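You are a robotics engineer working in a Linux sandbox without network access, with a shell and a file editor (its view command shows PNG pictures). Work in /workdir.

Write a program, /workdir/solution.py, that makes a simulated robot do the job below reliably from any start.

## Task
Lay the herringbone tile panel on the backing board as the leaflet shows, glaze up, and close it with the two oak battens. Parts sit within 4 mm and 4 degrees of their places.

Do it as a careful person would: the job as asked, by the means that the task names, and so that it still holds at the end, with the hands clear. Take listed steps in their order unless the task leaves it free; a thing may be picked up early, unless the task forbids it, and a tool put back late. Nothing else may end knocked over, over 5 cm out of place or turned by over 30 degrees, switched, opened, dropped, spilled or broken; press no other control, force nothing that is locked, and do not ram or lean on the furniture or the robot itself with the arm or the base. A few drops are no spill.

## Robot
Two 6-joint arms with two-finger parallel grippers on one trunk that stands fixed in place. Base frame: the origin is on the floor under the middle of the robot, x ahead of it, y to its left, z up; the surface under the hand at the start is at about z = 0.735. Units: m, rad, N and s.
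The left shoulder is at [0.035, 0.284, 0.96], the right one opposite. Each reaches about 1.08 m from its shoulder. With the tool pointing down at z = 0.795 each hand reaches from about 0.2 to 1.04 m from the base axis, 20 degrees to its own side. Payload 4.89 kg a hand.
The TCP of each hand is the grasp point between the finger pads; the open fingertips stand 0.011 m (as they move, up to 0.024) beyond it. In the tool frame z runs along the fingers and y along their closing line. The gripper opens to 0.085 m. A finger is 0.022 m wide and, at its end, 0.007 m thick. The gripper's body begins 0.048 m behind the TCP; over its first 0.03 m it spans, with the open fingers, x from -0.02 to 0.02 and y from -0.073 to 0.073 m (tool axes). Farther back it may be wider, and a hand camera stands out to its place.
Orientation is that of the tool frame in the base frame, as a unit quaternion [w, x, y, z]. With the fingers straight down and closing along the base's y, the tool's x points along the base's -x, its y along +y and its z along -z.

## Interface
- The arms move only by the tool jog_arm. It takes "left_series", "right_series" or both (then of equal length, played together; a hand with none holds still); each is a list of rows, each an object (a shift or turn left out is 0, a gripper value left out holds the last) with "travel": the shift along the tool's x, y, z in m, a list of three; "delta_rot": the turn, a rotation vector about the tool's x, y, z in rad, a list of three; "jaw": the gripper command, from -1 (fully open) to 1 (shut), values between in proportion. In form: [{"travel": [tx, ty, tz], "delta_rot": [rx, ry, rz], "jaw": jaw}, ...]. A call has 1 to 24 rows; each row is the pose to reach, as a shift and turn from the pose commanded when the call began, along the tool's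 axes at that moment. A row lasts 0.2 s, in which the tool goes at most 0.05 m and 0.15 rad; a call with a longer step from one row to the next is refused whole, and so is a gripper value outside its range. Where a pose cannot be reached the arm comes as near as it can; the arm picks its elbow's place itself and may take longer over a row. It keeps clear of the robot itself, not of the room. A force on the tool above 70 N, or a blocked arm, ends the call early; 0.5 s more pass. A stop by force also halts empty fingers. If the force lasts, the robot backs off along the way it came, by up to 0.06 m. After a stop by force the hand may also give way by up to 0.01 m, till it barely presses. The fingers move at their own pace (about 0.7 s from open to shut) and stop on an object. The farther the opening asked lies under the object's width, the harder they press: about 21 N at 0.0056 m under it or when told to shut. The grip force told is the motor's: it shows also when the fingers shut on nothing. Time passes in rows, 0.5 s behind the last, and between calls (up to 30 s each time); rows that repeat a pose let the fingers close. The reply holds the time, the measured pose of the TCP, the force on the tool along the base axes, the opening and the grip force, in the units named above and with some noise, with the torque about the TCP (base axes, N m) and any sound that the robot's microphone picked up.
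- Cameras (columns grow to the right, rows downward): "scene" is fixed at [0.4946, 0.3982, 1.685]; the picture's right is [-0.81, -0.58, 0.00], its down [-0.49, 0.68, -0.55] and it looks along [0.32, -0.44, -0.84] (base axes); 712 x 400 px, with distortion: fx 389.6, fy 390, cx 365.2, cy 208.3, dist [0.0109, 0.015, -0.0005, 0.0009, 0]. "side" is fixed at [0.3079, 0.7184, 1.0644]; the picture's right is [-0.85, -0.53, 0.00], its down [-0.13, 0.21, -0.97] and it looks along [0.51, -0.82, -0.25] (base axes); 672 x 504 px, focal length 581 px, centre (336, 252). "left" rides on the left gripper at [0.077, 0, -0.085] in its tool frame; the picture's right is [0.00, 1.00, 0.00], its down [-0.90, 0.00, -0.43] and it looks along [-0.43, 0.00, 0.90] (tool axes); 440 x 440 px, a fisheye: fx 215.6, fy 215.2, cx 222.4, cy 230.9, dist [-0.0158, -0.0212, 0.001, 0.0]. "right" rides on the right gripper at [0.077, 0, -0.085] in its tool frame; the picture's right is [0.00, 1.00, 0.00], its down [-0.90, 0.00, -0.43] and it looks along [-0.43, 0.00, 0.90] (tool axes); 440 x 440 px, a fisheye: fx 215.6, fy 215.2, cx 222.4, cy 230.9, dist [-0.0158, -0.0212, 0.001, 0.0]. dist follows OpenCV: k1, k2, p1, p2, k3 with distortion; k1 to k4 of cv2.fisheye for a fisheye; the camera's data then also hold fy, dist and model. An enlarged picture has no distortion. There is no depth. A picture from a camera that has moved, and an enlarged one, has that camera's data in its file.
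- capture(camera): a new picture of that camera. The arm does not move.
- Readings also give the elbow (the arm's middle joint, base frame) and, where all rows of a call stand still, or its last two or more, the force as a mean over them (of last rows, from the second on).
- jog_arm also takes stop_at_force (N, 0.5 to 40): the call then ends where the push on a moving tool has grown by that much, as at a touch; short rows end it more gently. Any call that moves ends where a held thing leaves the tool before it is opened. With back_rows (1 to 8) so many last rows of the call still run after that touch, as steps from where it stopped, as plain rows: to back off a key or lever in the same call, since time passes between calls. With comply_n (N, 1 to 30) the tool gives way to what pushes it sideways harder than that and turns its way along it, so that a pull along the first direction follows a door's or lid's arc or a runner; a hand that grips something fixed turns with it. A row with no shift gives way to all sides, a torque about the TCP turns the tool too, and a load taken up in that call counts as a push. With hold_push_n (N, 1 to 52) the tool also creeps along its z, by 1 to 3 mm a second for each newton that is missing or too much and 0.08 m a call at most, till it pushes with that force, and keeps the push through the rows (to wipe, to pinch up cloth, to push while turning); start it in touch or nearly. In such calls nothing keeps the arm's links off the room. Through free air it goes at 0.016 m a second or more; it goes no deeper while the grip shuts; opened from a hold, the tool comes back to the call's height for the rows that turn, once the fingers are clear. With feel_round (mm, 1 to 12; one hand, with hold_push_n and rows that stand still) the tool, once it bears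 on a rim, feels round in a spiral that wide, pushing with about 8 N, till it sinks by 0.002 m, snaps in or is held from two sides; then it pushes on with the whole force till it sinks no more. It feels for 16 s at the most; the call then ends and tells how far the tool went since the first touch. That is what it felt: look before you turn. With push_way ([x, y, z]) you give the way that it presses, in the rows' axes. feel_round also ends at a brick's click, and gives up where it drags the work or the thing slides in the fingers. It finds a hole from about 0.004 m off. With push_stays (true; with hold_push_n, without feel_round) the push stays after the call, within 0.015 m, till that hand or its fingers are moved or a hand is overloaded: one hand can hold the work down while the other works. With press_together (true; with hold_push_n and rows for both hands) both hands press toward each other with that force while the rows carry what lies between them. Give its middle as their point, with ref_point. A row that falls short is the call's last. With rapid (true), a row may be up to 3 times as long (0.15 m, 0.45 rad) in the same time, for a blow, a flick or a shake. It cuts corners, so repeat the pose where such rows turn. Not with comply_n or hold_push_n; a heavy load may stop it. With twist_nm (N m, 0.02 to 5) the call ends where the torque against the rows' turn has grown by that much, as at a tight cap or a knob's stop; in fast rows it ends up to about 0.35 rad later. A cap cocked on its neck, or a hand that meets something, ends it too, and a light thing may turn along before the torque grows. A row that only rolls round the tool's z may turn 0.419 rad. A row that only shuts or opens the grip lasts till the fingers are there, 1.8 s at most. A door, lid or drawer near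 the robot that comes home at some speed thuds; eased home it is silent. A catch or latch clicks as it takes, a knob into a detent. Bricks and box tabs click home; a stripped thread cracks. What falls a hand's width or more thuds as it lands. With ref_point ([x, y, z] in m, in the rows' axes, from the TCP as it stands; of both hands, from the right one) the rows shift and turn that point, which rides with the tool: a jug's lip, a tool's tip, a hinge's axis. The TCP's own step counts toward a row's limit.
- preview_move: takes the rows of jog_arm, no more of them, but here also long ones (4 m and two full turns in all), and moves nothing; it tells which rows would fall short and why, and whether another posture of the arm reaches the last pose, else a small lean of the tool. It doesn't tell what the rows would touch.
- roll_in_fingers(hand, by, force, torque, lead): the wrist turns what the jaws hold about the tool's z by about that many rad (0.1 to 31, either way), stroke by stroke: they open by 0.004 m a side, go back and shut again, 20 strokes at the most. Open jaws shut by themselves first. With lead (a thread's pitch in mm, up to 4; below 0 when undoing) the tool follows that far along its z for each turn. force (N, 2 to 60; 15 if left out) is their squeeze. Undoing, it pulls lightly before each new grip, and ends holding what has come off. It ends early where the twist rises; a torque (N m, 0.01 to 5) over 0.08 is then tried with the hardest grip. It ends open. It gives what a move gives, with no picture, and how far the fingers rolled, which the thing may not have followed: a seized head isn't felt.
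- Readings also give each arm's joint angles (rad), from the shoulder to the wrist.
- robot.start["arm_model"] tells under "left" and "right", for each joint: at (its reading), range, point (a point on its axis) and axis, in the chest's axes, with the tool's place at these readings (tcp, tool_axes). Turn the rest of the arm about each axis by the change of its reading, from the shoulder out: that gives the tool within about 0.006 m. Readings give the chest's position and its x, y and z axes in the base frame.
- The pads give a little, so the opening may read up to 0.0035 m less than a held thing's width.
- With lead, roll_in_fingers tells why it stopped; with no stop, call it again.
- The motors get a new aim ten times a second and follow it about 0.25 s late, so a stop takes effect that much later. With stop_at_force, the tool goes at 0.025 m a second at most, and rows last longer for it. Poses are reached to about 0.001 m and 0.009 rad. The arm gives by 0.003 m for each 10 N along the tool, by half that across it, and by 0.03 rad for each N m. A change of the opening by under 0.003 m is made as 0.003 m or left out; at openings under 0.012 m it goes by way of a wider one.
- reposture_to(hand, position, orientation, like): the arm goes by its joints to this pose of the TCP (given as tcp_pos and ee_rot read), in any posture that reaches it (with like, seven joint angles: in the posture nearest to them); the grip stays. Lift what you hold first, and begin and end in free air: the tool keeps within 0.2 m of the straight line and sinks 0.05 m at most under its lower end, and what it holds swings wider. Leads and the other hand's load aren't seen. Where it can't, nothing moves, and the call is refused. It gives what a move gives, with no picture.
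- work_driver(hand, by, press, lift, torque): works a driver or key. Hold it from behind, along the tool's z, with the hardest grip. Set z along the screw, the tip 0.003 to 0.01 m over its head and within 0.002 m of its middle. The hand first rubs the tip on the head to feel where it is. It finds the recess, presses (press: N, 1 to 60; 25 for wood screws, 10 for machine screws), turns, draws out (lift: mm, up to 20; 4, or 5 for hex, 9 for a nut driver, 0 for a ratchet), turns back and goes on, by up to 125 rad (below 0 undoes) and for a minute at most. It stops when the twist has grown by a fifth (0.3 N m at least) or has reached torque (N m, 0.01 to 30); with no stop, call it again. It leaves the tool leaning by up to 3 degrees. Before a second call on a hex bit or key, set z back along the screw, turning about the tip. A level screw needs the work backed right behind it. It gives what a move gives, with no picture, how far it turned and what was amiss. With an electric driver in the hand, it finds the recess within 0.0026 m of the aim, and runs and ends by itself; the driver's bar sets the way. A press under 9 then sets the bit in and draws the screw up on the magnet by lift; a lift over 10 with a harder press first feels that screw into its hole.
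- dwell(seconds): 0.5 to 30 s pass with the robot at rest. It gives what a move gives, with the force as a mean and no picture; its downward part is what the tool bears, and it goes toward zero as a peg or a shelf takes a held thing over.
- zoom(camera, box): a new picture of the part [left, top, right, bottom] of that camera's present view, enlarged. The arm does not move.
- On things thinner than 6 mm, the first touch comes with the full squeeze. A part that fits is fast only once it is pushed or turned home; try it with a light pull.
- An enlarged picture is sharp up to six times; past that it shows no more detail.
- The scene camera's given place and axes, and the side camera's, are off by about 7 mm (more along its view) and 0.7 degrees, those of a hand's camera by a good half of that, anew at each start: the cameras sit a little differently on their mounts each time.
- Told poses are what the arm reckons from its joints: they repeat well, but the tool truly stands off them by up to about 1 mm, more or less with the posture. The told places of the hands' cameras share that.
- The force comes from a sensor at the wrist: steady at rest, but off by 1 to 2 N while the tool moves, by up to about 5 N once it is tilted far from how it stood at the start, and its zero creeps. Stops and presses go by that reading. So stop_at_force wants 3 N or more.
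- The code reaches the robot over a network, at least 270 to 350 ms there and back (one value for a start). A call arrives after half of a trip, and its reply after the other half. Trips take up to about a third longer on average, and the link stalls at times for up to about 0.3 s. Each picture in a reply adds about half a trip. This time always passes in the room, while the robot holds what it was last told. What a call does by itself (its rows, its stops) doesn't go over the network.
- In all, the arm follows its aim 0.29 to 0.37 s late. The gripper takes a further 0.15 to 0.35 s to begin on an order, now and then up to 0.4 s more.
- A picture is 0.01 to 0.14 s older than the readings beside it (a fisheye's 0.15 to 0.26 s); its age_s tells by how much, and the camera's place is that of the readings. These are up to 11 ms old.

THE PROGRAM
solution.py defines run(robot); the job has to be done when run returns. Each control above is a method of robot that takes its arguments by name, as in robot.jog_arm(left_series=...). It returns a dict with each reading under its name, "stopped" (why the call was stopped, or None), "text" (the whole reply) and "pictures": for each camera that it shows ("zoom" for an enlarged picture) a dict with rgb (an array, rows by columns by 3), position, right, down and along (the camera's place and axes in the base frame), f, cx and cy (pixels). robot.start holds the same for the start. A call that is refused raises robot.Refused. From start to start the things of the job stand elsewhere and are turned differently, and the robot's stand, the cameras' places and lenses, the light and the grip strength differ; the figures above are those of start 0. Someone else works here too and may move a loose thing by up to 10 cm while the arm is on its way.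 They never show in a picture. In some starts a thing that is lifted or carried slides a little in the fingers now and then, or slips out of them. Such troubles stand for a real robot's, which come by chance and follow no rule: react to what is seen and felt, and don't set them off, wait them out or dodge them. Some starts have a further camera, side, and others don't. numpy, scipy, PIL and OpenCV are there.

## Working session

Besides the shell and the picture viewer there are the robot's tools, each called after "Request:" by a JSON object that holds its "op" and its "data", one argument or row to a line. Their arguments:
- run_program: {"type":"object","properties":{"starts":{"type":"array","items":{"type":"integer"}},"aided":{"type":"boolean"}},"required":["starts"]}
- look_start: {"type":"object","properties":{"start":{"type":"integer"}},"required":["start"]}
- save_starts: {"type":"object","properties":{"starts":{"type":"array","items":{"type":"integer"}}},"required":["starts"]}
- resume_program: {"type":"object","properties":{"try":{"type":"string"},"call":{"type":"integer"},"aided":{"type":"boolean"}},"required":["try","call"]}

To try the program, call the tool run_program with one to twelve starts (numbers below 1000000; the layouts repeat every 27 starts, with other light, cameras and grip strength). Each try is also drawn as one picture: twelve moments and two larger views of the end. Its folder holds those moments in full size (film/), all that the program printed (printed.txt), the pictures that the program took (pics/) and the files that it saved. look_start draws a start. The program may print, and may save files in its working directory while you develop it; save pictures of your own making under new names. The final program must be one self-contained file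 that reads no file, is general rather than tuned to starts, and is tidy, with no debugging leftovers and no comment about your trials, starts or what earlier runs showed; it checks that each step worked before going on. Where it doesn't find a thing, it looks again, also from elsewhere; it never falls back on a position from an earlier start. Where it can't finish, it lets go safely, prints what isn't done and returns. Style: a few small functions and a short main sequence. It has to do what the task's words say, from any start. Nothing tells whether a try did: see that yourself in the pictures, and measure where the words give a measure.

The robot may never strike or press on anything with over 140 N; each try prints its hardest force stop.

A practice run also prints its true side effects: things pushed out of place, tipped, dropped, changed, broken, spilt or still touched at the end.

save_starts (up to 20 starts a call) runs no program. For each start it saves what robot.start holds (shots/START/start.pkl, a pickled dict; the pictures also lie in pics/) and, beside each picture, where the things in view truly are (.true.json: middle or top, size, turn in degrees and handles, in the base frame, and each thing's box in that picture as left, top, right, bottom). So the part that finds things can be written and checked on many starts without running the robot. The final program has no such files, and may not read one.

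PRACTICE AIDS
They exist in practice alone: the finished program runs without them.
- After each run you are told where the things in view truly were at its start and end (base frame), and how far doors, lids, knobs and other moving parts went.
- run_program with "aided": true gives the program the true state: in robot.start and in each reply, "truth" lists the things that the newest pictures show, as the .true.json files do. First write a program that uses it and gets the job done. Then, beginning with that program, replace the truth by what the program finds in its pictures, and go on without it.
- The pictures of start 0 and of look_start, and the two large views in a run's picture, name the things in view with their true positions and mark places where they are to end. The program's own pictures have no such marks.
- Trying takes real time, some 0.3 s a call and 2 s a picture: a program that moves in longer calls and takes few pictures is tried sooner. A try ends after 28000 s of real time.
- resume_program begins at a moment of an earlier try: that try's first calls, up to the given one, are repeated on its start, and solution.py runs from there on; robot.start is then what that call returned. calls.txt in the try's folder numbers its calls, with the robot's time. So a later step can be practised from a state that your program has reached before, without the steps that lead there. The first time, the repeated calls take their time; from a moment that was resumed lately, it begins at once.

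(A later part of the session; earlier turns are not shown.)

```bash
cd /workdir
ls runs/018_start110 runs/018_start110/film; cat runs/018_start110/printed.txt | head; for r in 119 115; do echo == $r; grep -n -B12 -m2 "fingers met" runs/018_start$r/log.txt | cut -c1-190; done
```

```text
runs/018_start110:
calls.txt
data.pkl
film
film.png
log.txt
pics
printed.txt
solution.py

runs/018_start110/film:
00_0s.png
01_39s.png
02_103s.png
03_186s.png
04_256s.png
05_359s.png
06_446s.png
07_623s.png
08_857s.png
09_1056s.png
10_1236s.png
11_1395s.png
Counter({' the fingers did not get the part': 1, ' the part slipped out of the fingers': 1})
== 119
99- 199.4 c78    mv l [919.1 120.8 861.5] err [ 0.1 -0.6 -0.9  4.6 -0.4  4.6] yaw -0.33 lean 0.10 gap 0.085 0.0852 f [0.1, 0.3, 0.1] q3 0.51 
100- 199.4 c79    pic 29
101- 199.4 c79 board [845.   -3.1 -12.7] [0.6 0.9 0.6 0.1] part moved [-2.2 -2.1 -1.3] [1. 1. 1. 1.] ['green', 'cream']
102- 199.4 c79 OFF ('cream', 4) [ 0.7 -0.2 -1.2] 
103- 199.4 c79 PLACE 1 ('green', 12)
104- 199.4 c79 CARRY left ('green', 12) [824.3 205.6  38.1] -> [ 877.4   34.5 1558.1] 0.749
105- 201.8 c80    mv l [824.  205.9 832.8] err [-0.3  0.4 -0.2 -2.1  2.  -2. ] yaw 0.04 lean 0.00 gap 0.085 0.0852 f [-0.2, -0.2, -0.2] q3 1.10 
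106- 201.8 c81    pic 30
107- 201.8 c81 found ('green', 12) [ 3.4 -2.7] 0.08
108- 204.5 c82    mv l [828.5 202.9 787.1] err [ 0.8  0.   0.1 -3.5  4.   2.1] yaw 0.04 lean 0.00 gap 0.0552 0.0552 f [0.3, 0.9, 0.0] q3 1.11 
109- 208.5 c83    mv l [828.5 202.9 756.4] err [ 0.3  0.1 19.4 -1.4 -0.4  0.8] yaw 0.04 lean 0.00 gap None 0.0552 f [-0.5, 0.4, 1.3] q3 1.13 touch
110- 210.0 c84    mv l [828.5 203.1 756.5] err [-0.   0.1 19.5  0.   2.   0. ] yaw 0.03 lean 0.00 gap None 0.0552 f [-0.1, 0.2, 1.1] q3 1.13 touch
111: 210.0 c84 MISHAP the fingers met something
--
113- 213.6 c86    mv l [828.9   5.6 932.3] err [-0.3  0.2  0.2  4.   1.6  1.9] yaw 0.00 lean 0.10 gap 0.085 0.0852 f [0.0, 0.0, -0.3] q3 0.67 
114- 213.6 c87    pic 31
115- 213.6 c87 same_board [842.6  -2.6 -12.6] [0.1 0.8 1.  0.1]
116- 216.2 c88    mv l [828.7 203.9 902.2] err [ 0.3  0.8 -0.8  0.4 -8.2 -0.9] yaw -0.28 lean 0.00 gap 0.085 0.0852 f [-0.2, 0.1, -0.5] q3 1.00 
117- 216.2 c89    pic 32
118- 216.2 c89 CARRY left ('green', 12) [824.7 203.   38.7] -> [ 875.1   35.  1558.2] 0.749
119- 220.2 c90    mv l [824.8 202.4 833.9] err [ 0.2 -0.6  0.9 -4.7  2.  -2. ] yaw 0.04 lean 0.00 gap 0.085 0.0852 f [-0.6, 0.2, -0.2] q3 1.09 
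120- 220.2 c91    pic 33
121- 220.2 c91 found ('green', 12) [3.  0.2] 0.08
122- 222.8 c92    mv l [827.8 203.5 787.1] err [0.1 0.3 0.1 5.9 2.  2. ] yaw 0.04 lean 0.00 gap 0.0552 0.0552 f [-0.5, 0.4, -0.2] q3 1.12 
123- 226.8 c93    mv l [827.7 203.6 756.4] err [-0.1  0.2 19.4  2.4 -1.2  0.8] yaw 0.04 lean 0.00 gap None 0.0552 f [-0.2, 0.8, 0.6] q3 1.13 touch
124- 228.2 c94    mv l [827.7 203.6 756.4] err [ 0.   0.  19.4  0.   0.   0. ] yaw 0.04 lean 0.00 gap None 0.0552 f [-0.7, 1.0, 0.6] q3 1.13 touch
125: 228.2 c94 MISHAP the fingers met something
== 115
156- 305.5 c122    mv l [919.8  99.4 861.8] err [-0.2  0.4 -0.6 -3.3 -4.3  1.1] yaw -0.36 lean 0.10 gap 0.085 0.0851 f [0.4, -1.3, 0.7] q3 0.45 
157- 305.5 c123    pic 31
158- 305.5 c123 board [850.3  55.2   0.3] [0.8 0.8 0.7 0.8] part moved [-0.2  1.  -4.9] [1. 1. 1. 1.] ['green']
159- 305.5 c123 OFF ('green', 12) [-0.1  1.  -4.4] 
160- 305.5 c123 PLACE 2 ('green', 12)
161- 305.5 c123 CARRY left ('green', 12) [839.  267.5   2.1] -> [ 876.3  130.2 1571. ] 0.749
162- 308.1 c124    mv l [838.9 267.5 833.8] err [-0.1 -0.1  0.8 -2.1 -6.  -0. ] yaw 0.00 lean 0.00 gap 0.085 0.0851 f [0.0, -0.7, 0.5] q3 1.10 
163- 308.1 c125    pic 32
164- 308.1 c125 found ('green', 12) [ 0.1 -0.3] 0.08
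165- 311.6 c126    mv l [839.4 267.5 787.2] err [ 0.3  0.2  0.2  1.8  4.  -2. ] yaw -0.00 lean 0.00 gap 0.048 0.0481 f [1.0, -0.3, 0.7] q3 1.14 
166- 316.7 c127    mv l [838.8 267.5 744. ] err [-0.5  0.1  7.   0.7  3.6 -0.8] yaw -0.00 lean 0.00 gap None 0.0485 f [0.1, -0.8, 1.5] q3 1.16 touch
167- 318.3 c128    mv l [838.7 267.4 744. ] err [-0.1 -0.1  7.   0.   0.   0. ] yaw -0.00 lean 0.01 gap None 0.0485 f [-0.6, -0.8, 1.7] q3 1.16 touch
168: 318.3 c128 MISHAP the fingers met something
--
170- 322.2 c130    mv l [851.1  55.7 933.3] err [ 0.8  0.5  0.3 -0.   0.   2. ] yaw 0.00 lean 0.00 gap 0.085 0.0851 f [-0.2, -0.5, 0.4] q3 0.43 
171- 322.2 c131    pic 33
172- 322.2 c131 same_board [849.7  55.1   0.6] [0.8 0.9 0.9 0.8]
173- 325.3 c132    mv l [839.  267.4 902.5] err [ 0.3 -0.  -0.5 -2.9  0.  -0. ] yaw -0.19 lean 0.00 gap 0.085 0.0851 f [0.1, -0.6, -0.3] q3 1.02 
174- 325.3 c133    pic 34
175- 325.3 c133 CARRY left ('green', 12) [838.9 267.4   0.8] -> [ 875.6  130.1 1571.4] 0.749
176- 328.2 c134    mv l [839.2 267.5 832.8] err [ 0.3  0.2 -0.2  1.2  2.   2. ] yaw 0.00 lean 0.00 gap 0.085 0.0851 f [0.5, -0.5, 1.2] q3 1.10 
177- 328.2 c135    pic 35
178- 328.2 c135 found ('green', 12) [0.3 0.1] 0.08
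179- 331.5 c136    mv l [839.3 267.4 787.1] err [0.1 0.  0.1 4.5 2.  0. ] yaw -0.00 lean 0.00 gap 0.048 0.0481 f [-0.3, -0.4, 0.6] q3 1.13 
180- 336.6 c137    mv l [839.3 267.2 744. ] err [-0.  -0.2  7.   1.8  2.8  2. ] yaw 0.00 lean 0.00 gap None 0.0485 f [0.2, -1.0, 2.0] q3 1.16 touch
181- 338.0 c138    mv l [839.2 267.1 744. ] err [-0.1 -0.1  7.   0.   0.   0. ] yaw 0.00 lean 0.00 gap None 0.0485 f [-0.2, -0.7, 2.2] q3 1.16 touch
182: 338.0 c138 MISHAP the fingers met something
```

```bash
cd /workdir; grep -v -E "   mv|mount n|   pic| held|found|same_board" runs/018_start118/log.txt | awk '/PLACE 13/{p=1} p' | cut -c1-170 | head -110
```

```text
1732.4 c844 PLACE 13 ('green', 8)
1732.4 c844 CARRY right ('green', 8) [ 881.  -410.    49.9] -> [ 829.5 -200.4 1568.4] 0.749
1763.3 c858 board [843.6 -98.4  -3.2] [0.6 0.1 1.  1. ] part moved [-6.3  3.5 -1.1] [1. 1. 1. 1.] ['green']
1763.3 c858 OFF ('green', 8) [-20.1   1.5  -0.2] 
1775.9 c866 board [843.8 -98.2  -3.1] [0.6 0.1 1.  0.9] part moved [-0.1  0.2 -8.2] [1. 1. 1. 1.] ['green']
1775.9 c866 OFF ('green', 8) [ 1.5  2.  -8.4] 
1775.9 c866 PLACE 14 ('green', 12)
1775.9 c866 CARRY left ('green', 12) [676.2 258.7   6.2] -> [ 680.1  219.1 1570.8] 0.735
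1809.2 c879 CARRY right ('green', 12) [ 680.1  219.1 1570.8] -> [ 791.5 -181.1 1567.7] 0.749
1863.0 c906 MISHAP the part does not go down
1884.0 c918 CARRY right ('green', 12) [ 790.3 -313.6    2.7] -> [ 790.  -178.1 1566.2] 0.749
1930.2 c941 MISHAP the part does not go down
1953.2 c954 CARRY right ('green', 12) [ 789.9 -313.9    7.5] -> [ 790.1 -177.6 1566.9] 0.749
1999.0 c977 MISHAP the part does not go down
2021.9 c990 CARRY right ('green', 12) [ 789.6 -314.2   -4.3] -> [ 790.1 -178.  1566.4] 0.749
2068.4 c1013 MISHAP the part does not go down
2091.2 c1026 CARRY right ('green', 12) [ 789.3 -313.9   -1.7] -> [ 790.2 -178.  1565.3] 0.749
2136.4 c1049 MISHAP the part does not go down
2157.8 c1061 CARRY right ('green', 12) [ 789.  -313.4   -3.2] -> [ 790.2 -178.  1566.5] 0.749
2202.1 c1084 MISHAP the part does not go down
2223.7 c1096 CARRY right ('green', 12) [ 789.9 -314.    -2.2] -> [ 790.4 -177.9 1565.5] 0.749
2269.5 c1119 MISHAP the part does not go down
2290.6 c1131 CARRY right ('green', 12) [ 788.9 -313.8   -8. ] -> [ 790.4 -177.2 1567.3] 0.749
2336.9 c1154 MISHAP the part does not go down
2357.6 c1166 CARRY right ('green', 12) [ 789.7 -313.4   -4.2] -> [ 790.3 -177.8 1566.2] 0.749
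2404.4 c1190 MISHAP the part does not go down
2425.5 c1202 CARRY right ('green', 12) [ 789.  -313.9   -2.9] -> [ 790.3 -178.  1566.5] 0.749
2470.9 c1225 MISHAP the part does not go down
2491.8 c1237 CARRY right ('green', 12) [ 789.7 -313.7    7.5] -> [ 790.5 -178.1 1565.7] 0.749
2536.0 c1260 MISHAP the part does not go down
2557.4 c1272 CARRY right ('green', 12) [ 789.3 -314.3   -2.6] -> [ 790.3 -178.4 1565.3] 0.749
2601.4 c1295 MISHAP the part does not go down
2623.6 c1308 CARRY right ('green', 12) [ 789.6 -313.1    5. ] -> [ 790.  -178.2 1564.5] 0.749
2668.6 c1331 MISHAP the part does not go down
2690.9 c1343 CARRY right ('green', 12) [ 789.  -313.8   -2.9] -> [ 790.  -177.6 1565. ] 0.749
2736.6 c1366 MISHAP the part does not go down
2760.1 c1379 CARRY right ('green', 12) [ 789.7 -313.2   -5.4] -> [ 790.3 -178.  1566.4] 0.749
2808.6 c1404 MISHAP the part does not go down
2829.6 c1416 CARRY right ('green', 12) [ 789.  -313.5   -3. ] -> [ 790.1 -177.9 1566.7] 0.749
2877.9 c1442 MISHAP the part does not go down
2898.7 c1454 CARRY right ('green', 12) [ 788.9 -313.8   -3.5] -> [ 790.1 -177.7 1566.4] 0.749
2943.2 c1477 MISHAP the part does not go down
2964.5 c1489 CARRY right ('green', 12) [ 789.  -313.4    0.7] -> [ 790.2 -177.8 1566.7] 0.749
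3009.0 c1512 MISHAP the part does not go down
3029.9 c1524 CARRY right ('green', 12) [ 788.4 -313.1    2.4] -> [ 789.8 -178.  1565.6] 0.749
3074.3 c1547 MISHAP the part does not go down
3095.3 c1559 CARRY right ('green', 12) [ 789.  -313.9   -7.8] -> [ 790.1 -178.2 1565.1] 0.749
3140.4 c1582 MISHAP the part does not go down
3162.5 c1595 CARRY right ('green', 12) [ 789.4 -314.7    3.7] -> [ 790.  -178.1 1565.9] 0.749
3205.8 c1618 MISHAP the part does not go down
3226.4 c1630 CARRY right ('green', 12) [ 789.3 -314.1   -5.7] -> [ 789.8 -177.9 1566.4] 0.749
3272.0 c1653 MISHAP the part does not go down
3292.9 c1665 CARRY right ('green', 12) [ 789.3 -313.2   -5.6] -> [ 789.8 -178.2 1564.6] 0.749
3338.1 c1688 MISHAP the part does not go down
3360.2 c1701 CARRY right ('green', 12) [ 789.7 -313.6   -4.8] -> [ 790.2 -178.3 1567.6] 0.749
3408.0 c1726 MISHAP the part does not go down
3429.2 c1738 CARRY right ('green', 12) [ 789.2 -313.9   -6.3] -> [ 790.  -178.  1565.9] 0.749
3474.9 c1761 MISHAP the part does not go down
3497.4 c1774 CARRY right ('green', 12) [ 789.3 -313.8   -2.5] -> [ 790.2 -178.4 1566.3] 0.749
3543.0 c1797 MISHAP the part does not go down
3563.5 c1809 CARRY right ('green', 12) [ 789.1 -314.3   -7.2] -> [ 790.  -178.1 1566.2] 0.749
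3608.9 c1832 MISHAP the part does not go down
3630.1 c1844 CARRY right ('green', 12) [ 789.  -313.3   -2.8] -> [ 789.9 -178.1 1567.3] 0.749
3675.0 c1867 MISHAP the part does not go down
3695.4 c1879 CARRY right ('green', 12) [ 788.  -314.    -5.5] -> [ 789.8 -177.9 1565.6] 0.749
3740.7 c1902 MISHAP the part does not go down
```

```bash
cd /workdir; ls; ls runs | tail -30; wc -l src/*.py; cat build.sh
```

```text
build.sh
cover.py
e1.py
ed.py
leaf.py
lib0.py
mont.py
off.py
pics
plan_test.py
plotlay.py
resume.py
runs
shots
slides.py
solution.py
src
src_v1
src_v2
src_v3
start0
t1.py
t10.py
t11.py
t12.py
t13.py
t14.py
t15.py
t16.py
t17.py
t18.py
t19.py
t2.py
t20.py
t21.py
t22.py
t23.py
t24.py
t25.py
t26.py
t27.py
t3.py
t4.py
t5.py
t6.py
t7.py
t8.py
t9.py
tr.py
v
vis0.py
vis1.py
010_start6
010_start7
010_start8
011_start0
011_start1
012_start0
013_start0
014_start100
014_start101
014_start102
014_start103
015_start102
016_start104
016_start105
016_start106
017_start107
017_start108
017_start109
018_start110
018_start111
018_start112
018_start113
018_start114
018_start115
018_start116
018_start117
018_start118
018_start119
018_start120
018_start121
  178 src/a_geometry.py
  260 src/b_vision.py
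  150 src/c_hand.py
  143 src/d_bench.py
   37 src/dev.py
  431 src/e_job.py
   22 src/peg_test.py
   11 src/push_test.py
   14 src/survey_test.py
    6 src/tail.py
 1252 total
cd /workdir; cat src/[a-e]_*.py src/dev.py src/tail.py > solution.py; python -c "import solution"
```

```bash
cd /workdir; cat src/a_geometry.py src/b_vision.py
```

```text
"""Lays the herringbone tile panel on its backing board and closes it with the two oak battens.

Each tile is gripped from above, set down just beside its place, where the fingers have room,
and slid home with a fingertip. The battens go onto their pegs last.

The ground that a thing covers is a box: (x, y, yaw, length, width).
A hand's height is that of its fingertips.
"""
from collections import Counter
from dataclasses import dataclass, replace
from itertools import product

import cv2
import numpy as np
from scipy import ndimage
from scipy.optimize import least_squares
from scipy.spatial import Delaunay
from scipy.spatial.transform import Rotation

TABLE, FLOOR, THICK = 0.735, 0.749, 0.018  # table top; board's floor; tiles, rails and battens
PANEL = FLOOR + THICK
TRAVEL = PANEL + 0.020  # a hand's height at which what it holds clears the panel
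DEEP, SHALLOW = 0.002, 0.009  # fingertips above the underside of a gripped part
CELL, JOINT, RAIL, PEG = 0.040, 0.0008, 0.020, 0.0085
HOLE_SHARE = 0.703  # of a batten's length that lies between its two holes
SLAB = np.array([0, 0, 0, 0.240, 0.320])
LEAFLET = np.array([0.240, 0, 0, 0.200, 0.560])  # the ground behind the board that is kept clear of
CAMERA = np.array([0.077, 0, -0.085])  # a hand's camera in its tool frame
NORMALS = np.array([[1.0, 0], [0, 1], [-1, 0], [0, -1]])

# The leaflet's steps 2 to 7: colour, first column and row from the rails' corner, columns, rows.
PATTERN = [
    ("cream", 0, 0, 1, 1), ("green", 1, 0, 3, 1), ("green", 0, 1, 3, 1),
    ("green", 0, 2, 2, 1), ("green", 0, 3, 1, 1), ("cream", 0, 4, 1, 1),
    ("cream", 1, 3, 1, 2), ("cream", 2, 2, 1, 3), ("cream", 3, 1, 1, 3),
    ("cream", 4, 0, 1, 3), ("cream", 5, 0, 1, 2), ("cream", 6, 0, 1, 1),
    ("green", 6, 1, 1, 1), ("green", 5, 2, 2, 1), ("green", 4, 3, 3, 1),
    ("green", 3, 4, 3, 1), ("cream", 6, 4, 1, 1),
]

# Views of one side of the table: ahead of and beside the board's middle, distance, the hand's yaw.
SURVEY = [(-0.06, 0.05, 0.16, 0), (-0.17, 0.08, 0.16, 0), (-0.13, 0.33, 0.16, 0),
          (0.03, 0.33, 0.16, 0), (0.19, 0.37, 0.16, 0), (0.12, 0.22, 0.16, 0),
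          (-0.03, 0.30, 0.11, 1.6), (-0.07, 0.28, 0.11, 2.6), (-0.05, 0.30, 0.11, -1.6)]

# How far a part is likely to be from where it is expected: along, across, yaw, up, pitch, roll.
LYING = np.array([0.005, 0.005, 0.05, 0, 0, 0])
RESTING = np.array([0.003, 0.003, 0.002, 0, 0, 0])
HELD = np.array([0.004, 0.0008, 0.004, 0.0025, 0.08, 0])
FALLEN = np.array([0.005, 0.005, 0.07, 0.004, 0.2, 0.2])


class Mishap(Exception):
    """A step did not go as planned; the robot looks again and tries anew."""


class Stuck(Exception):
    """The job cannot be finished."""


@dataclass(eq=False)
class Part:
    """A tile or batten, or the place for one; base is the height of its underside's middle."""
    colour: str
    box: np.ndarray
    base: float = FLOOR
    tilt: tuple = (0.0, 0.0)

    @property
    def kind(self):
        return self.colour, round(self.box[3] * 100)

    @property
    def top(self):
        return self.base + THICK

    @property
    def flat(self):
        return self.base in (TABLE, FLOOR)

    @property
    def period(self):
        return np.pi / 2 if self.box[3] == self.box[4] else np.pi

    def frame(self):
        """The middle and the axes of its top."""
        axes = Rotation.from_euler("ZYX", [self.box[2], *self.tilt]).as_matrix()
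        return np.r_[self.box[:2], self.top], axes

    def holes(self):
        return to_world(self.box, [[end * HOLE_SHARE * self.box[3] / 2, 0] for end in (-1, 1)])

    def points(self, xy):
        middle, axes = self.frame()
        return middle + xy @ axes[:, :2].T

    def moved(self, by):
        box = np.r_[to_world(self.box, by[:3]), self.box[3:]]
        return Part(self.colour, box, self.base + by[3], tuple(self.tilt + by[4:]))


# ---------------------------------------------------------------- geometry

def turn(angle):
    return np.array([[np.cos(angle), -np.sin(angle)], [np.sin(angle), np.cos(angle)]])


def wrap(angle, period):
    return (angle + period / 2) % period - period / 2


def apart(a, b):
    return np.hypot(a[..., 0] - b[..., 0], a[..., 1] - b[..., 1])


def to_world(frame, things):
    """Points or boxes given in a box's own frame, in the frame that this box is given in."""
    out = np.array(things, float)
    out[..., :2] = frame[:2] + out[..., :2] @ turn(frame[2]).T
    out[..., 2:3] += frame[2]
    return out


def to_local(frame, things):
    out = np.array(things, float)
    out[..., :2] = (out[..., :2] - frame[:2]) @ turn(frame[2])
    out[..., 2:3] -= frame[2]
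    return out


def corners(box):
    return to_world(box, np.array([[1, 1], [-1, 1], [-1, -1], [1, -1]]) * box[3:] / 2)


def boxes(xy, yaw=0.0, length=0.0, width=0.0):
    return np.stack(np.broadcast_arrays(xy[..., 0], xy[..., 1], yaw, length, width), -1)


def grid(xs, ys):
    return np.stack(np.meshgrid(xs, ys), -1)


def clearance(these, others):
    """How far each of these boxes stays from the nearest of the others; below 0 they overlap."""
    def beyond_sides(a, b):
        x, y, yaw, length, width = np.moveaxis(a, -1, 0)
        bx, by, b_yaw, b_length, b_width = np.moveaxis(b, -1, 0)
        cos, sin = abs(np.cos(b_yaw - yaw)), abs(np.sin(b_yaw - yaw))
        ahead = abs((bx - x) * np.cos(yaw) + (by - y) * np.sin(yaw))
        aside = abs((by - y) * np.cos(yaw) - (bx - x) * np.sin(yaw))
        return np.maximum(ahead - (length + b_length * cos + b_width * sin) / 2,
                          aside - (width + b_length * sin + b_width * cos) / 2)

    a, b = np.asarray(these)[..., None, :], np.reshape(others, (-1, 5))
    return np.maximum(beyond_sides(a, b), beyond_sides(b, a)).min(-1, initial=1)


def with_fingers(box):
    """The ground that the fingers cover when they hold a box by its middle."""
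    return boxes(box, box[..., 2], 0.022, box[..., 4] + 0.014)


def on_board(left, far, across, deep, joint=0.0):
    """The box, in the board's frame, that starts so far from the left and the far rail."""
    middle = CORNER - [far + deep / 2, left + across / 2]
    length, width = max(across, deep) - joint, min(across, deep) - joint
    return boxes(middle, np.pi / 2 * (across > deep), length, width)


CORNER = SLAB[3:] / 2 - RAIL
RAILS = [on_board(-RAIL, -RAIL, SLAB[4], RAIL), on_board(-RAIL, -RAIL, RAIL, SLAB[3])]
TILE_PLACES = [Part(colour, on_board(*CELL * np.array(cells), JOINT)) for colour, *cells in PATTERN]
BATTEN_PLACES = [Part("oak", on_board(0.28, 0, RAIL, 0.2, JOINT)),
                 Part("oak", on_board(0, 0.2, 0.3, RAIL, JOINT))]
PLACES = TILE_PLACES + BATTEN_PLACES
SIZES = {place.kind: tuple(place.box[3:]) for place in PLACES}
PEGS = [boxes(hole, 0, PEG, PEG) for place in BATTEN_PLACES for hole in place.holes()]


# ---------------------------------------------------------------- vision

class View:
    """A picture of a hand's fisheye camera, to be read at points of the room."""

    def __init__(self, picture, tcp, tool, gap, mount):
        self.picture, self.tcp, self.tool, self.gap = picture, tcp, tool, gap
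        self.rgb = picture["rgb"].astype(np.float32)
        self.remount(mount)

    def remount(self, mount):
        """Correct the camera's told place by a shift and a turn along its own axes."""
        told = np.array([self.picture[axis] for axis in ("right", "down", "along")])
        self.eye = self.picture["position"] + mount[:3] @ told
        self.axes = Rotation.from_rotvec(mount[3:]).as_matrix() @ told

    def hidden(self, rays):
        """Which rays meet the gripper's own fingers or body."""
        eye, rays = (self.eye - self.tcp) @ self.tool, rays @ self.tool
        tip, hit = 0.026 - 0.013 * (self.gap / 0.085) ** 3, False
        for x in 0.014, 0, -0.013:
            share = (x - eye[0]) / np.minimum(rays[..., 0], -1e-6)
            y, z = abs(eye[1] + share * rays[..., 1]) - self.gap / 2, eye[2] + share * rays[..., 2]
            inner = -0.002 - np.maximum(0, -0.024 - z)
            outer = 0.013 + 2.5 * np.maximum(0, tip - 0.025 - z)
            hit = hit | (share < 1) & ((z < -0.046) | (z < tip) & (y > inner) & (y < outer))
        return hit

    def sample(self, points):
        """The colours of a grid of points, and which of them are in sight."""
        pic, rays = self.picture, points - self.eye
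        right, down, along = np.moveaxis(rays @ self.axes.T, -1, 0)
        radius = np.hypot(right, down) + 1e-9
        angle = np.arctan2(radius, along)
        gain = angle * np.polyval([*pic["dist"][::-1], 1], angle ** 2) / radius
        u, v = pic["f"] * gain * right + pic["cx"] - 0.5, pic["fy"] * gain * down + pic["cy"] - 0.5
        seen = (angle < 1.02) & (np.minimum(u, v) > 2) & (np.maximum(u, v) < len(self.rgb) - 3)
        rgb = cv2.remap(self.rgb, np.float32(u), np.float32(v), cv2.INTER_CUBIC)
        return np.maximum(rgb, 5), seen & ~self.hidden(rays)

    def from_above(self, middle, half, z, pixel):
        """A square of the plane at height z: its points, their tones, and which are in sight."""
        steps = np.arange(-round(half / pixel), round(half / pixel) + 1) * pixel
        xy = grid(steps + middle[0], steps + middle[1])
        rgb, seen = self.sample(np.dstack([xy, np.full(xy.shape[:2], z)]))
        return xy, tones(rgb), seen

    def face(self, part, rim=0.005):
        """The tones that are in sight on a part's top, and their share of it."""
        xs, ys = (np.arange(rim - side / 2, side / 2 - rim, 0.002) for side in part.box[3:])
        rgb, seen = self.sample(part.points(grid(xs, ys)))
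        return tones(rgb)[seen], seen.mean()


def tones(rgb):
    """Brightness, redness and blueness, as logarithms."""
    red, green, blue = np.moveaxis(np.log(rgb), -1, 0)
    return np.stack([green, red - green, blue - green], -1)


def outline_score(lines, w, h):
    """How clearly an upright box, 2 w by 2 h pixels, shows all its sides round each pixel."""
    upright, level = cv2.blur(lines.clip(0), (1, 2 * h - 3)), cv2.blur((-lines).clip(0), (2 * w - 3, 1))
    sides = [np.roll(upright, w, 1), np.roll(upright, -w, 1), np.roll(level, h, 0), np.roll(level, -h, 0)]
    return 0.7 * np.minimum.reduce(sides) + 0.075 * sum(sides)


def find_outlines(view, middle, half, z, sizes, least, pixel=0.0015):
    """Boxes of the given sizes that show an edge on all four sides."""
    xy, tone, seen = view.from_above(middle, half + np.hypot(*max(sizes)) / 2, z, pixel)
    image, n = np.float32(tone * [1, 2, 2]), len(xy)
    seen = cv2.erode(np.uint8(seen), np.ones((3, 3)))
    best, yaws = np.zeros((2, len(sizes), n, n), np.float32)
    for degrees in range(0, 90, 3):
        spin = cv2.getRotationMatrix2D(((n - 1) / 2, (n - 1) / 2), degrees, 1)
        turned = cv2.warpAffine(image, spin, (n, n))
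        dx = np.linalg.norm(cv2.blur(cv2.Sobel(turned, -1, 1, 0), (1, 5)), axis=-1)
        dy = np.linalg.norm(cv2.blur(cv2.Sobel(turned, -1, 0, 1), (5, 1)), axis=-1)
        lines = np.tanh(dx - dy) * cv2.warpAffine(seen, spin, (n, n), flags=cv2.INTER_NEAREST)
        for i, size in enumerate(sizes):
            for quarter in range(len(set(size))):
                score = outline_score(lines, *(round(side / 2 / pixel) for side in np.roll(size, quarter)))
                score = cv2.warpAffine(score, spin, (n, n), flags=cv2.WARP_INVERSE_MAP | cv2.INTER_LINEAR)
                better = score > best[i]
                best[i][better], yaws[i][better] = score[better], np.radians(degrees + 90 * quarter)
    peaks = (best == ndimage.maximum_filter(best, (1, 11, 11))) & (best > least) & (apart(xy, middle) < half)
    return [boxes(xy[row, column], yaws[i, row, column], *sizes[i]) for i, row, column in np.argwhere(peaks)]


def find_holes(view, middle, half, z):
    """The middles of small dark round spots."""
    xy, tone, seen = view.from_above(middle, half, z, 0.001)
    light = cv2.GaussianBlur(np.float32(tone[..., 0]), (0, 0), 0.8)
    dark = cv2.morphologyEx(light, cv2.MORPH_BLACKHAT, cv2.getStructuringElement(cv2.MORPH_ELLIPSE, (13, 13)))
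    _, labels, stats, _ = cv2.connectedComponentsWithStats(np.uint8(dark > 0.3), connectivity=4)
    spots = [labels == i for i, (_, _, w, h, area) in enumerate(stats) if max(w, h) < 14 and area > 25]
    return [xy[spot].mean(0) for spot in spots if seen[ndimage.binary_dilation(spot, iterations=2)].all()]


def guess_parts(view, middle, half, base, kinds=None, least=0.3):
    """What may be parts of these kinds, by their outlines, or battens, by their holes."""
    kinds = kinds or [place.kind for place in TILE_PLACES]
    outlines = find_outlines(view, middle, half, base + THICK, list({SIZES[kind] for kind in kinds}), least)
    guesses = [Part(kind[0], box, base) for box in outlines for kind in set(kinds) if SIZES[kind] == tuple(box[3:])]
    holes = find_holes(view, middle, half + 0.1, base + THICK)
    return guesses + [Part("oak", boxes((a + b) / 2, np.arctan2(*(b - a)[::-1]), *place.box[3:]), base)
                      for i, a in enumerate(holes) for b in holes[:i]
                      for place in BATTEN_PLACES if abs(apart(a, b) / apart(*place.holes()) - 1) < 0.04]


def outline(part):
    """A part's edges, each as the side it faces, its distance from the middle, its depth below the top."""
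    return [(side, part.box[3 + side % 2] / 2, 0) for side in range(4)]


def edge_rays(view, part, edge, reach):
    """Rays to the first clear change of colour near an edge, and how many were sought."""
    side, distance, below = edge
    span = part.box[4 - side % 2] / 2 - 0.003 - min(reach / 2, 0.003)
    count = int(np.clip(span / 0.004, 5, 20))
    outward = distance + np.arange(-reach - 0.003, reach + 0.003, 0.00025)
    strip = grid(outward, np.linspace(-span, span, 5 * count)) @ turn(side * np.pi / 2).T
    points = part.points(strip) - [0, 0, below]
    points, rgb, seen = (a.reshape(count, 5, *a.shape[1:]).mean(1) for a in (points, *view.sample(points)))
    change = ndimage.gaussian_filter1d(rgb, 2, axis=1, order=1)
    change = np.linalg.norm(2.5 * change - 1.5 * change.mean(-1, keepdims=True), axis=-1)
    found = []
    for line, strength, clear, faint in zip(points, change, seen == 1, rgb.mean((1, 2)).clip(60, 150) / 60):
        inner = (strength * clear)[11:-11]
        peaks = (inner > strength[10:-12]) & (inner >= strength[12:-10]) & (inner > max(inner.max() / 2, faint))
        at = peaks.argmax() + 11
        if peaks.any() and clear[at - 8:at + 8].all():
            before, peak, after = strength[at - 1:at + 2]
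            between = (before - after) / (2 * (before + after) - 4 * peak)
            found.append(line[at] + between * (line[at + 1] - line[at]))
    return np.reshape(found, (-1, 3)) - view.eye, count


def fit(view, part, likely, reaches, edges=None):
    """A part moved to where a picture shows its edges, and the share of each edge that it shows."""
    def misfit(change):
        middle, axes = part.moved(change * likely).frame()
        eye, ways = (view.eye - middle) @ axes, rays @ axes
        xy = eye[:2] - ways[:, :2] * ((eye[2] + below) / ways[:, 2])[:, None]
        return (xy * NORMALS[sides.astype(int)]).sum(1) - distances

    edges, change = edges or outline(part), np.zeros(6)
    for reach in reaches:
        found, counts = zip(*(edge_rays(view, part.moved(change * likely), edge, reach) for edge in edges))
        rays, which = np.concatenate(found), np.repeat(range(len(edges)), [len(rays) for rays in found])
        sides, distances, below = np.array(edges)[which].T
        weights = rays[:, 2] ** 2 / (rays ** 2).sum(1) / max(0.0004, reach / 8)
        change = least_squares(lambda change: np.r_[weights * misfit(change), 0.3 * change],
                               change, bounds=(-4, 4), loss="cauchy", ftol=1e-4).x
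    support = np.bincount(which[abs(misfit(change)) < 0.0013], minlength=len(edges)) / counts
    return part.moved(change * likely), support


def both_ways(support):
    """The support of the better side, along the axis that has less of it."""
    return min(support[::2].max(), support[1::2].max())


def colours_of(view, part, grey):
    """What a part's top may be made of; in a glare, both glazes look alike."""
    tone, share = view.face(part)
    if share < 0.6:
        return []
    (dull, green, _), (_, red, _), (bright, reddest, _) = np.percentile(tone - grey, [5, 50, 95], axis=0)
    looks = {"green": green < -0.05 and reddest < 0.03,
             "cream": green > -0.14 and reddest < 0.1 and dull > 0 and bright - dull < 0.4,
             "oak": red > 0.08 and dull < 0.15}
    return [colour for colour in looks if looks[colour]]


def shows_whole(part, support):
    """Whether enough of a part's edges are seen; oak stands out less from the table."""
    if part.colour == "oak":
        return support[1::2].mean() > 0.4 and support[::2].max() > 0.35
    return support.min() > 0.35 and support.mean() > 0.7


def confirm(view, guesses, grey, likely=LYING, reaches=(0.004, 0.002)):
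    """The guesses that have the right colour and fit their edges, the clearest first."""
    found = []
    for guess in guesses:
        if guess.colour in colours_of(view, replace(guess, box=guess.box * [1, 1, 1, 0.85, 0.85]), grey):
            part, support = fit(view, guess, likely, reaches)
            if shows_whole(part, support) and colours_of(view, part, grey) == [part.colour]:
                found.append((support.mean(), part))
    return [part for _, part in sorted(found, key=lambda pair: -pair[0])]


def track(view, part, grey, starts=((0, 0, 0),)):
    """A known part, fitted from the best of several starts; no support if it has another colour."""
    fits = []
    for start in starts:
        fits.append(fit(view, part.moved(np.r_[start, 0, 0, 0]), LYING, (0.005, 0.003, 0.002)))
        if fits[-1][1].min() > 0.75:
            break
    seen, support = max(fits, key=lambda pair: pair[1].sum())
    return seen, support * (part.colour in (colours_of(view, seen, grey) or [part.colour]))


def fit_board(view, board, likely=RESTING, reaches=(0.004, 0.002)):
    """The board, by the inner edges of its rails and the free edges of its floor, where these show."""
    edges = [(2, -CORNER[0], 0), (3, -CORNER[1], 0), (2, SLAB[3] / 2, THICK), (3, SLAB[4] / 2, THICK)]
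    part, support = fit(view, Part("board", board), likely, reaches, edges)
    shown = [edge for edge, share in zip(edges, support) if share > 0.3]
    if 0 < len(shown) < len(edges):
        part, _ = fit(view, Part("board", board), likely, reaches, shown)
    return part.box if shown else board, support


def guess_board(view, middle, laid):
    """Where the board may be: its bare floor is bluer, its green tiles are greener than all round them."""
    def contrast(shade, area):
        inside, outside = (cv2.filter2D(seen * shade.clip(-0.3, 0.3), -1, mask / max(mask.sum(), 1))
                           / cv2.filter2D(seen * 1.0, -1, mask / max(mask.sum(), 1)).clip(0.6)
                           for mask in (area, ndimage.binary_dilation(area, iterations=4) & ~area))
        return (inside - outside) * area.sum()

    xy, tone, seen = view.from_above(middle, 0.4, (FLOOR + PANEL) / 2 if laid else FLOOR, 0.004)
    light, red, blue = np.moveaxis(tone - np.median(tone[seen], 0), -1, 0)
    steps, guesses = np.arange(-52, 53) * 0.004, []
    for yaw in np.arange(-0.8, 0.81, 0.04):
        spots = boxes(grid(steps, steps) @ turn(yaw))
        bare = (clearance(spots, SLAB) < 0) & (clearance(spots, RAILS + [place.box for place in laid]) > 0)
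        green = clearance(spots, [place.box for place in laid if place.colour == "green"]) < 0.001
        score = (contrast(blue * (light > -0.8), bare) + contrast(-red, green)) * (apart(xy, middle) < 0.2)
        guesses.append((score.max(), boxes(xy.reshape(-1, 2)[score.argmax()], yaw, *SLAB[3:])))
    return max(guesses, key=lambda pair: pair[0])[1]


def find_board(view, guess):
    """The board near a guess, or None."""
    board, support = fit_board(view, guess, LYING + [0, 0, 0, 0.004, 0, 0], (0.009, 0.005, 0.003))
    log('find_board', guess[:3] * 1000, board[:3] * 1000, support)  #D
    return board if support[:2].min() > 0.35 and support.mean() > 0.6 else None


def find_mount(sightings, mount):
    """The camera's mounting with which the same parts, seen from several sides, coincide."""
    spots = np.array([part.box[:2] for _, part in sightings]).reshape(-1, 2)
    same = (apart(spots[:, None], spots) < 0.02) * 1.0
    rays = [view.axes @ (part.frame()[0] - view.eye) for view, part in sightings]

    def scatter(mount):
        for view in {view for view, _ in sightings}:
            view.remount(mount)
        ways = [ray @ view.axes for ray, (view, _) in zip(rays, sightings)]
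        xy = np.reshape([view.eye[:2] + way[:2] * (part.top - view.eye[2]) / way[2]
                         for way, (view, part) in zip(ways, sightings)], (-1, 2))
        means = same @ xy / same.sum(1, keepdims=True)
        return np.r_[(xy - means).ravel(), mount * np.repeat([0.05, 0.03], 3)]

    log('mount n', len(sightings))  #D
    return least_squares(scatter, mount, loss="soft_l1", f_scale=0.0005, x_scale="jac").x
```

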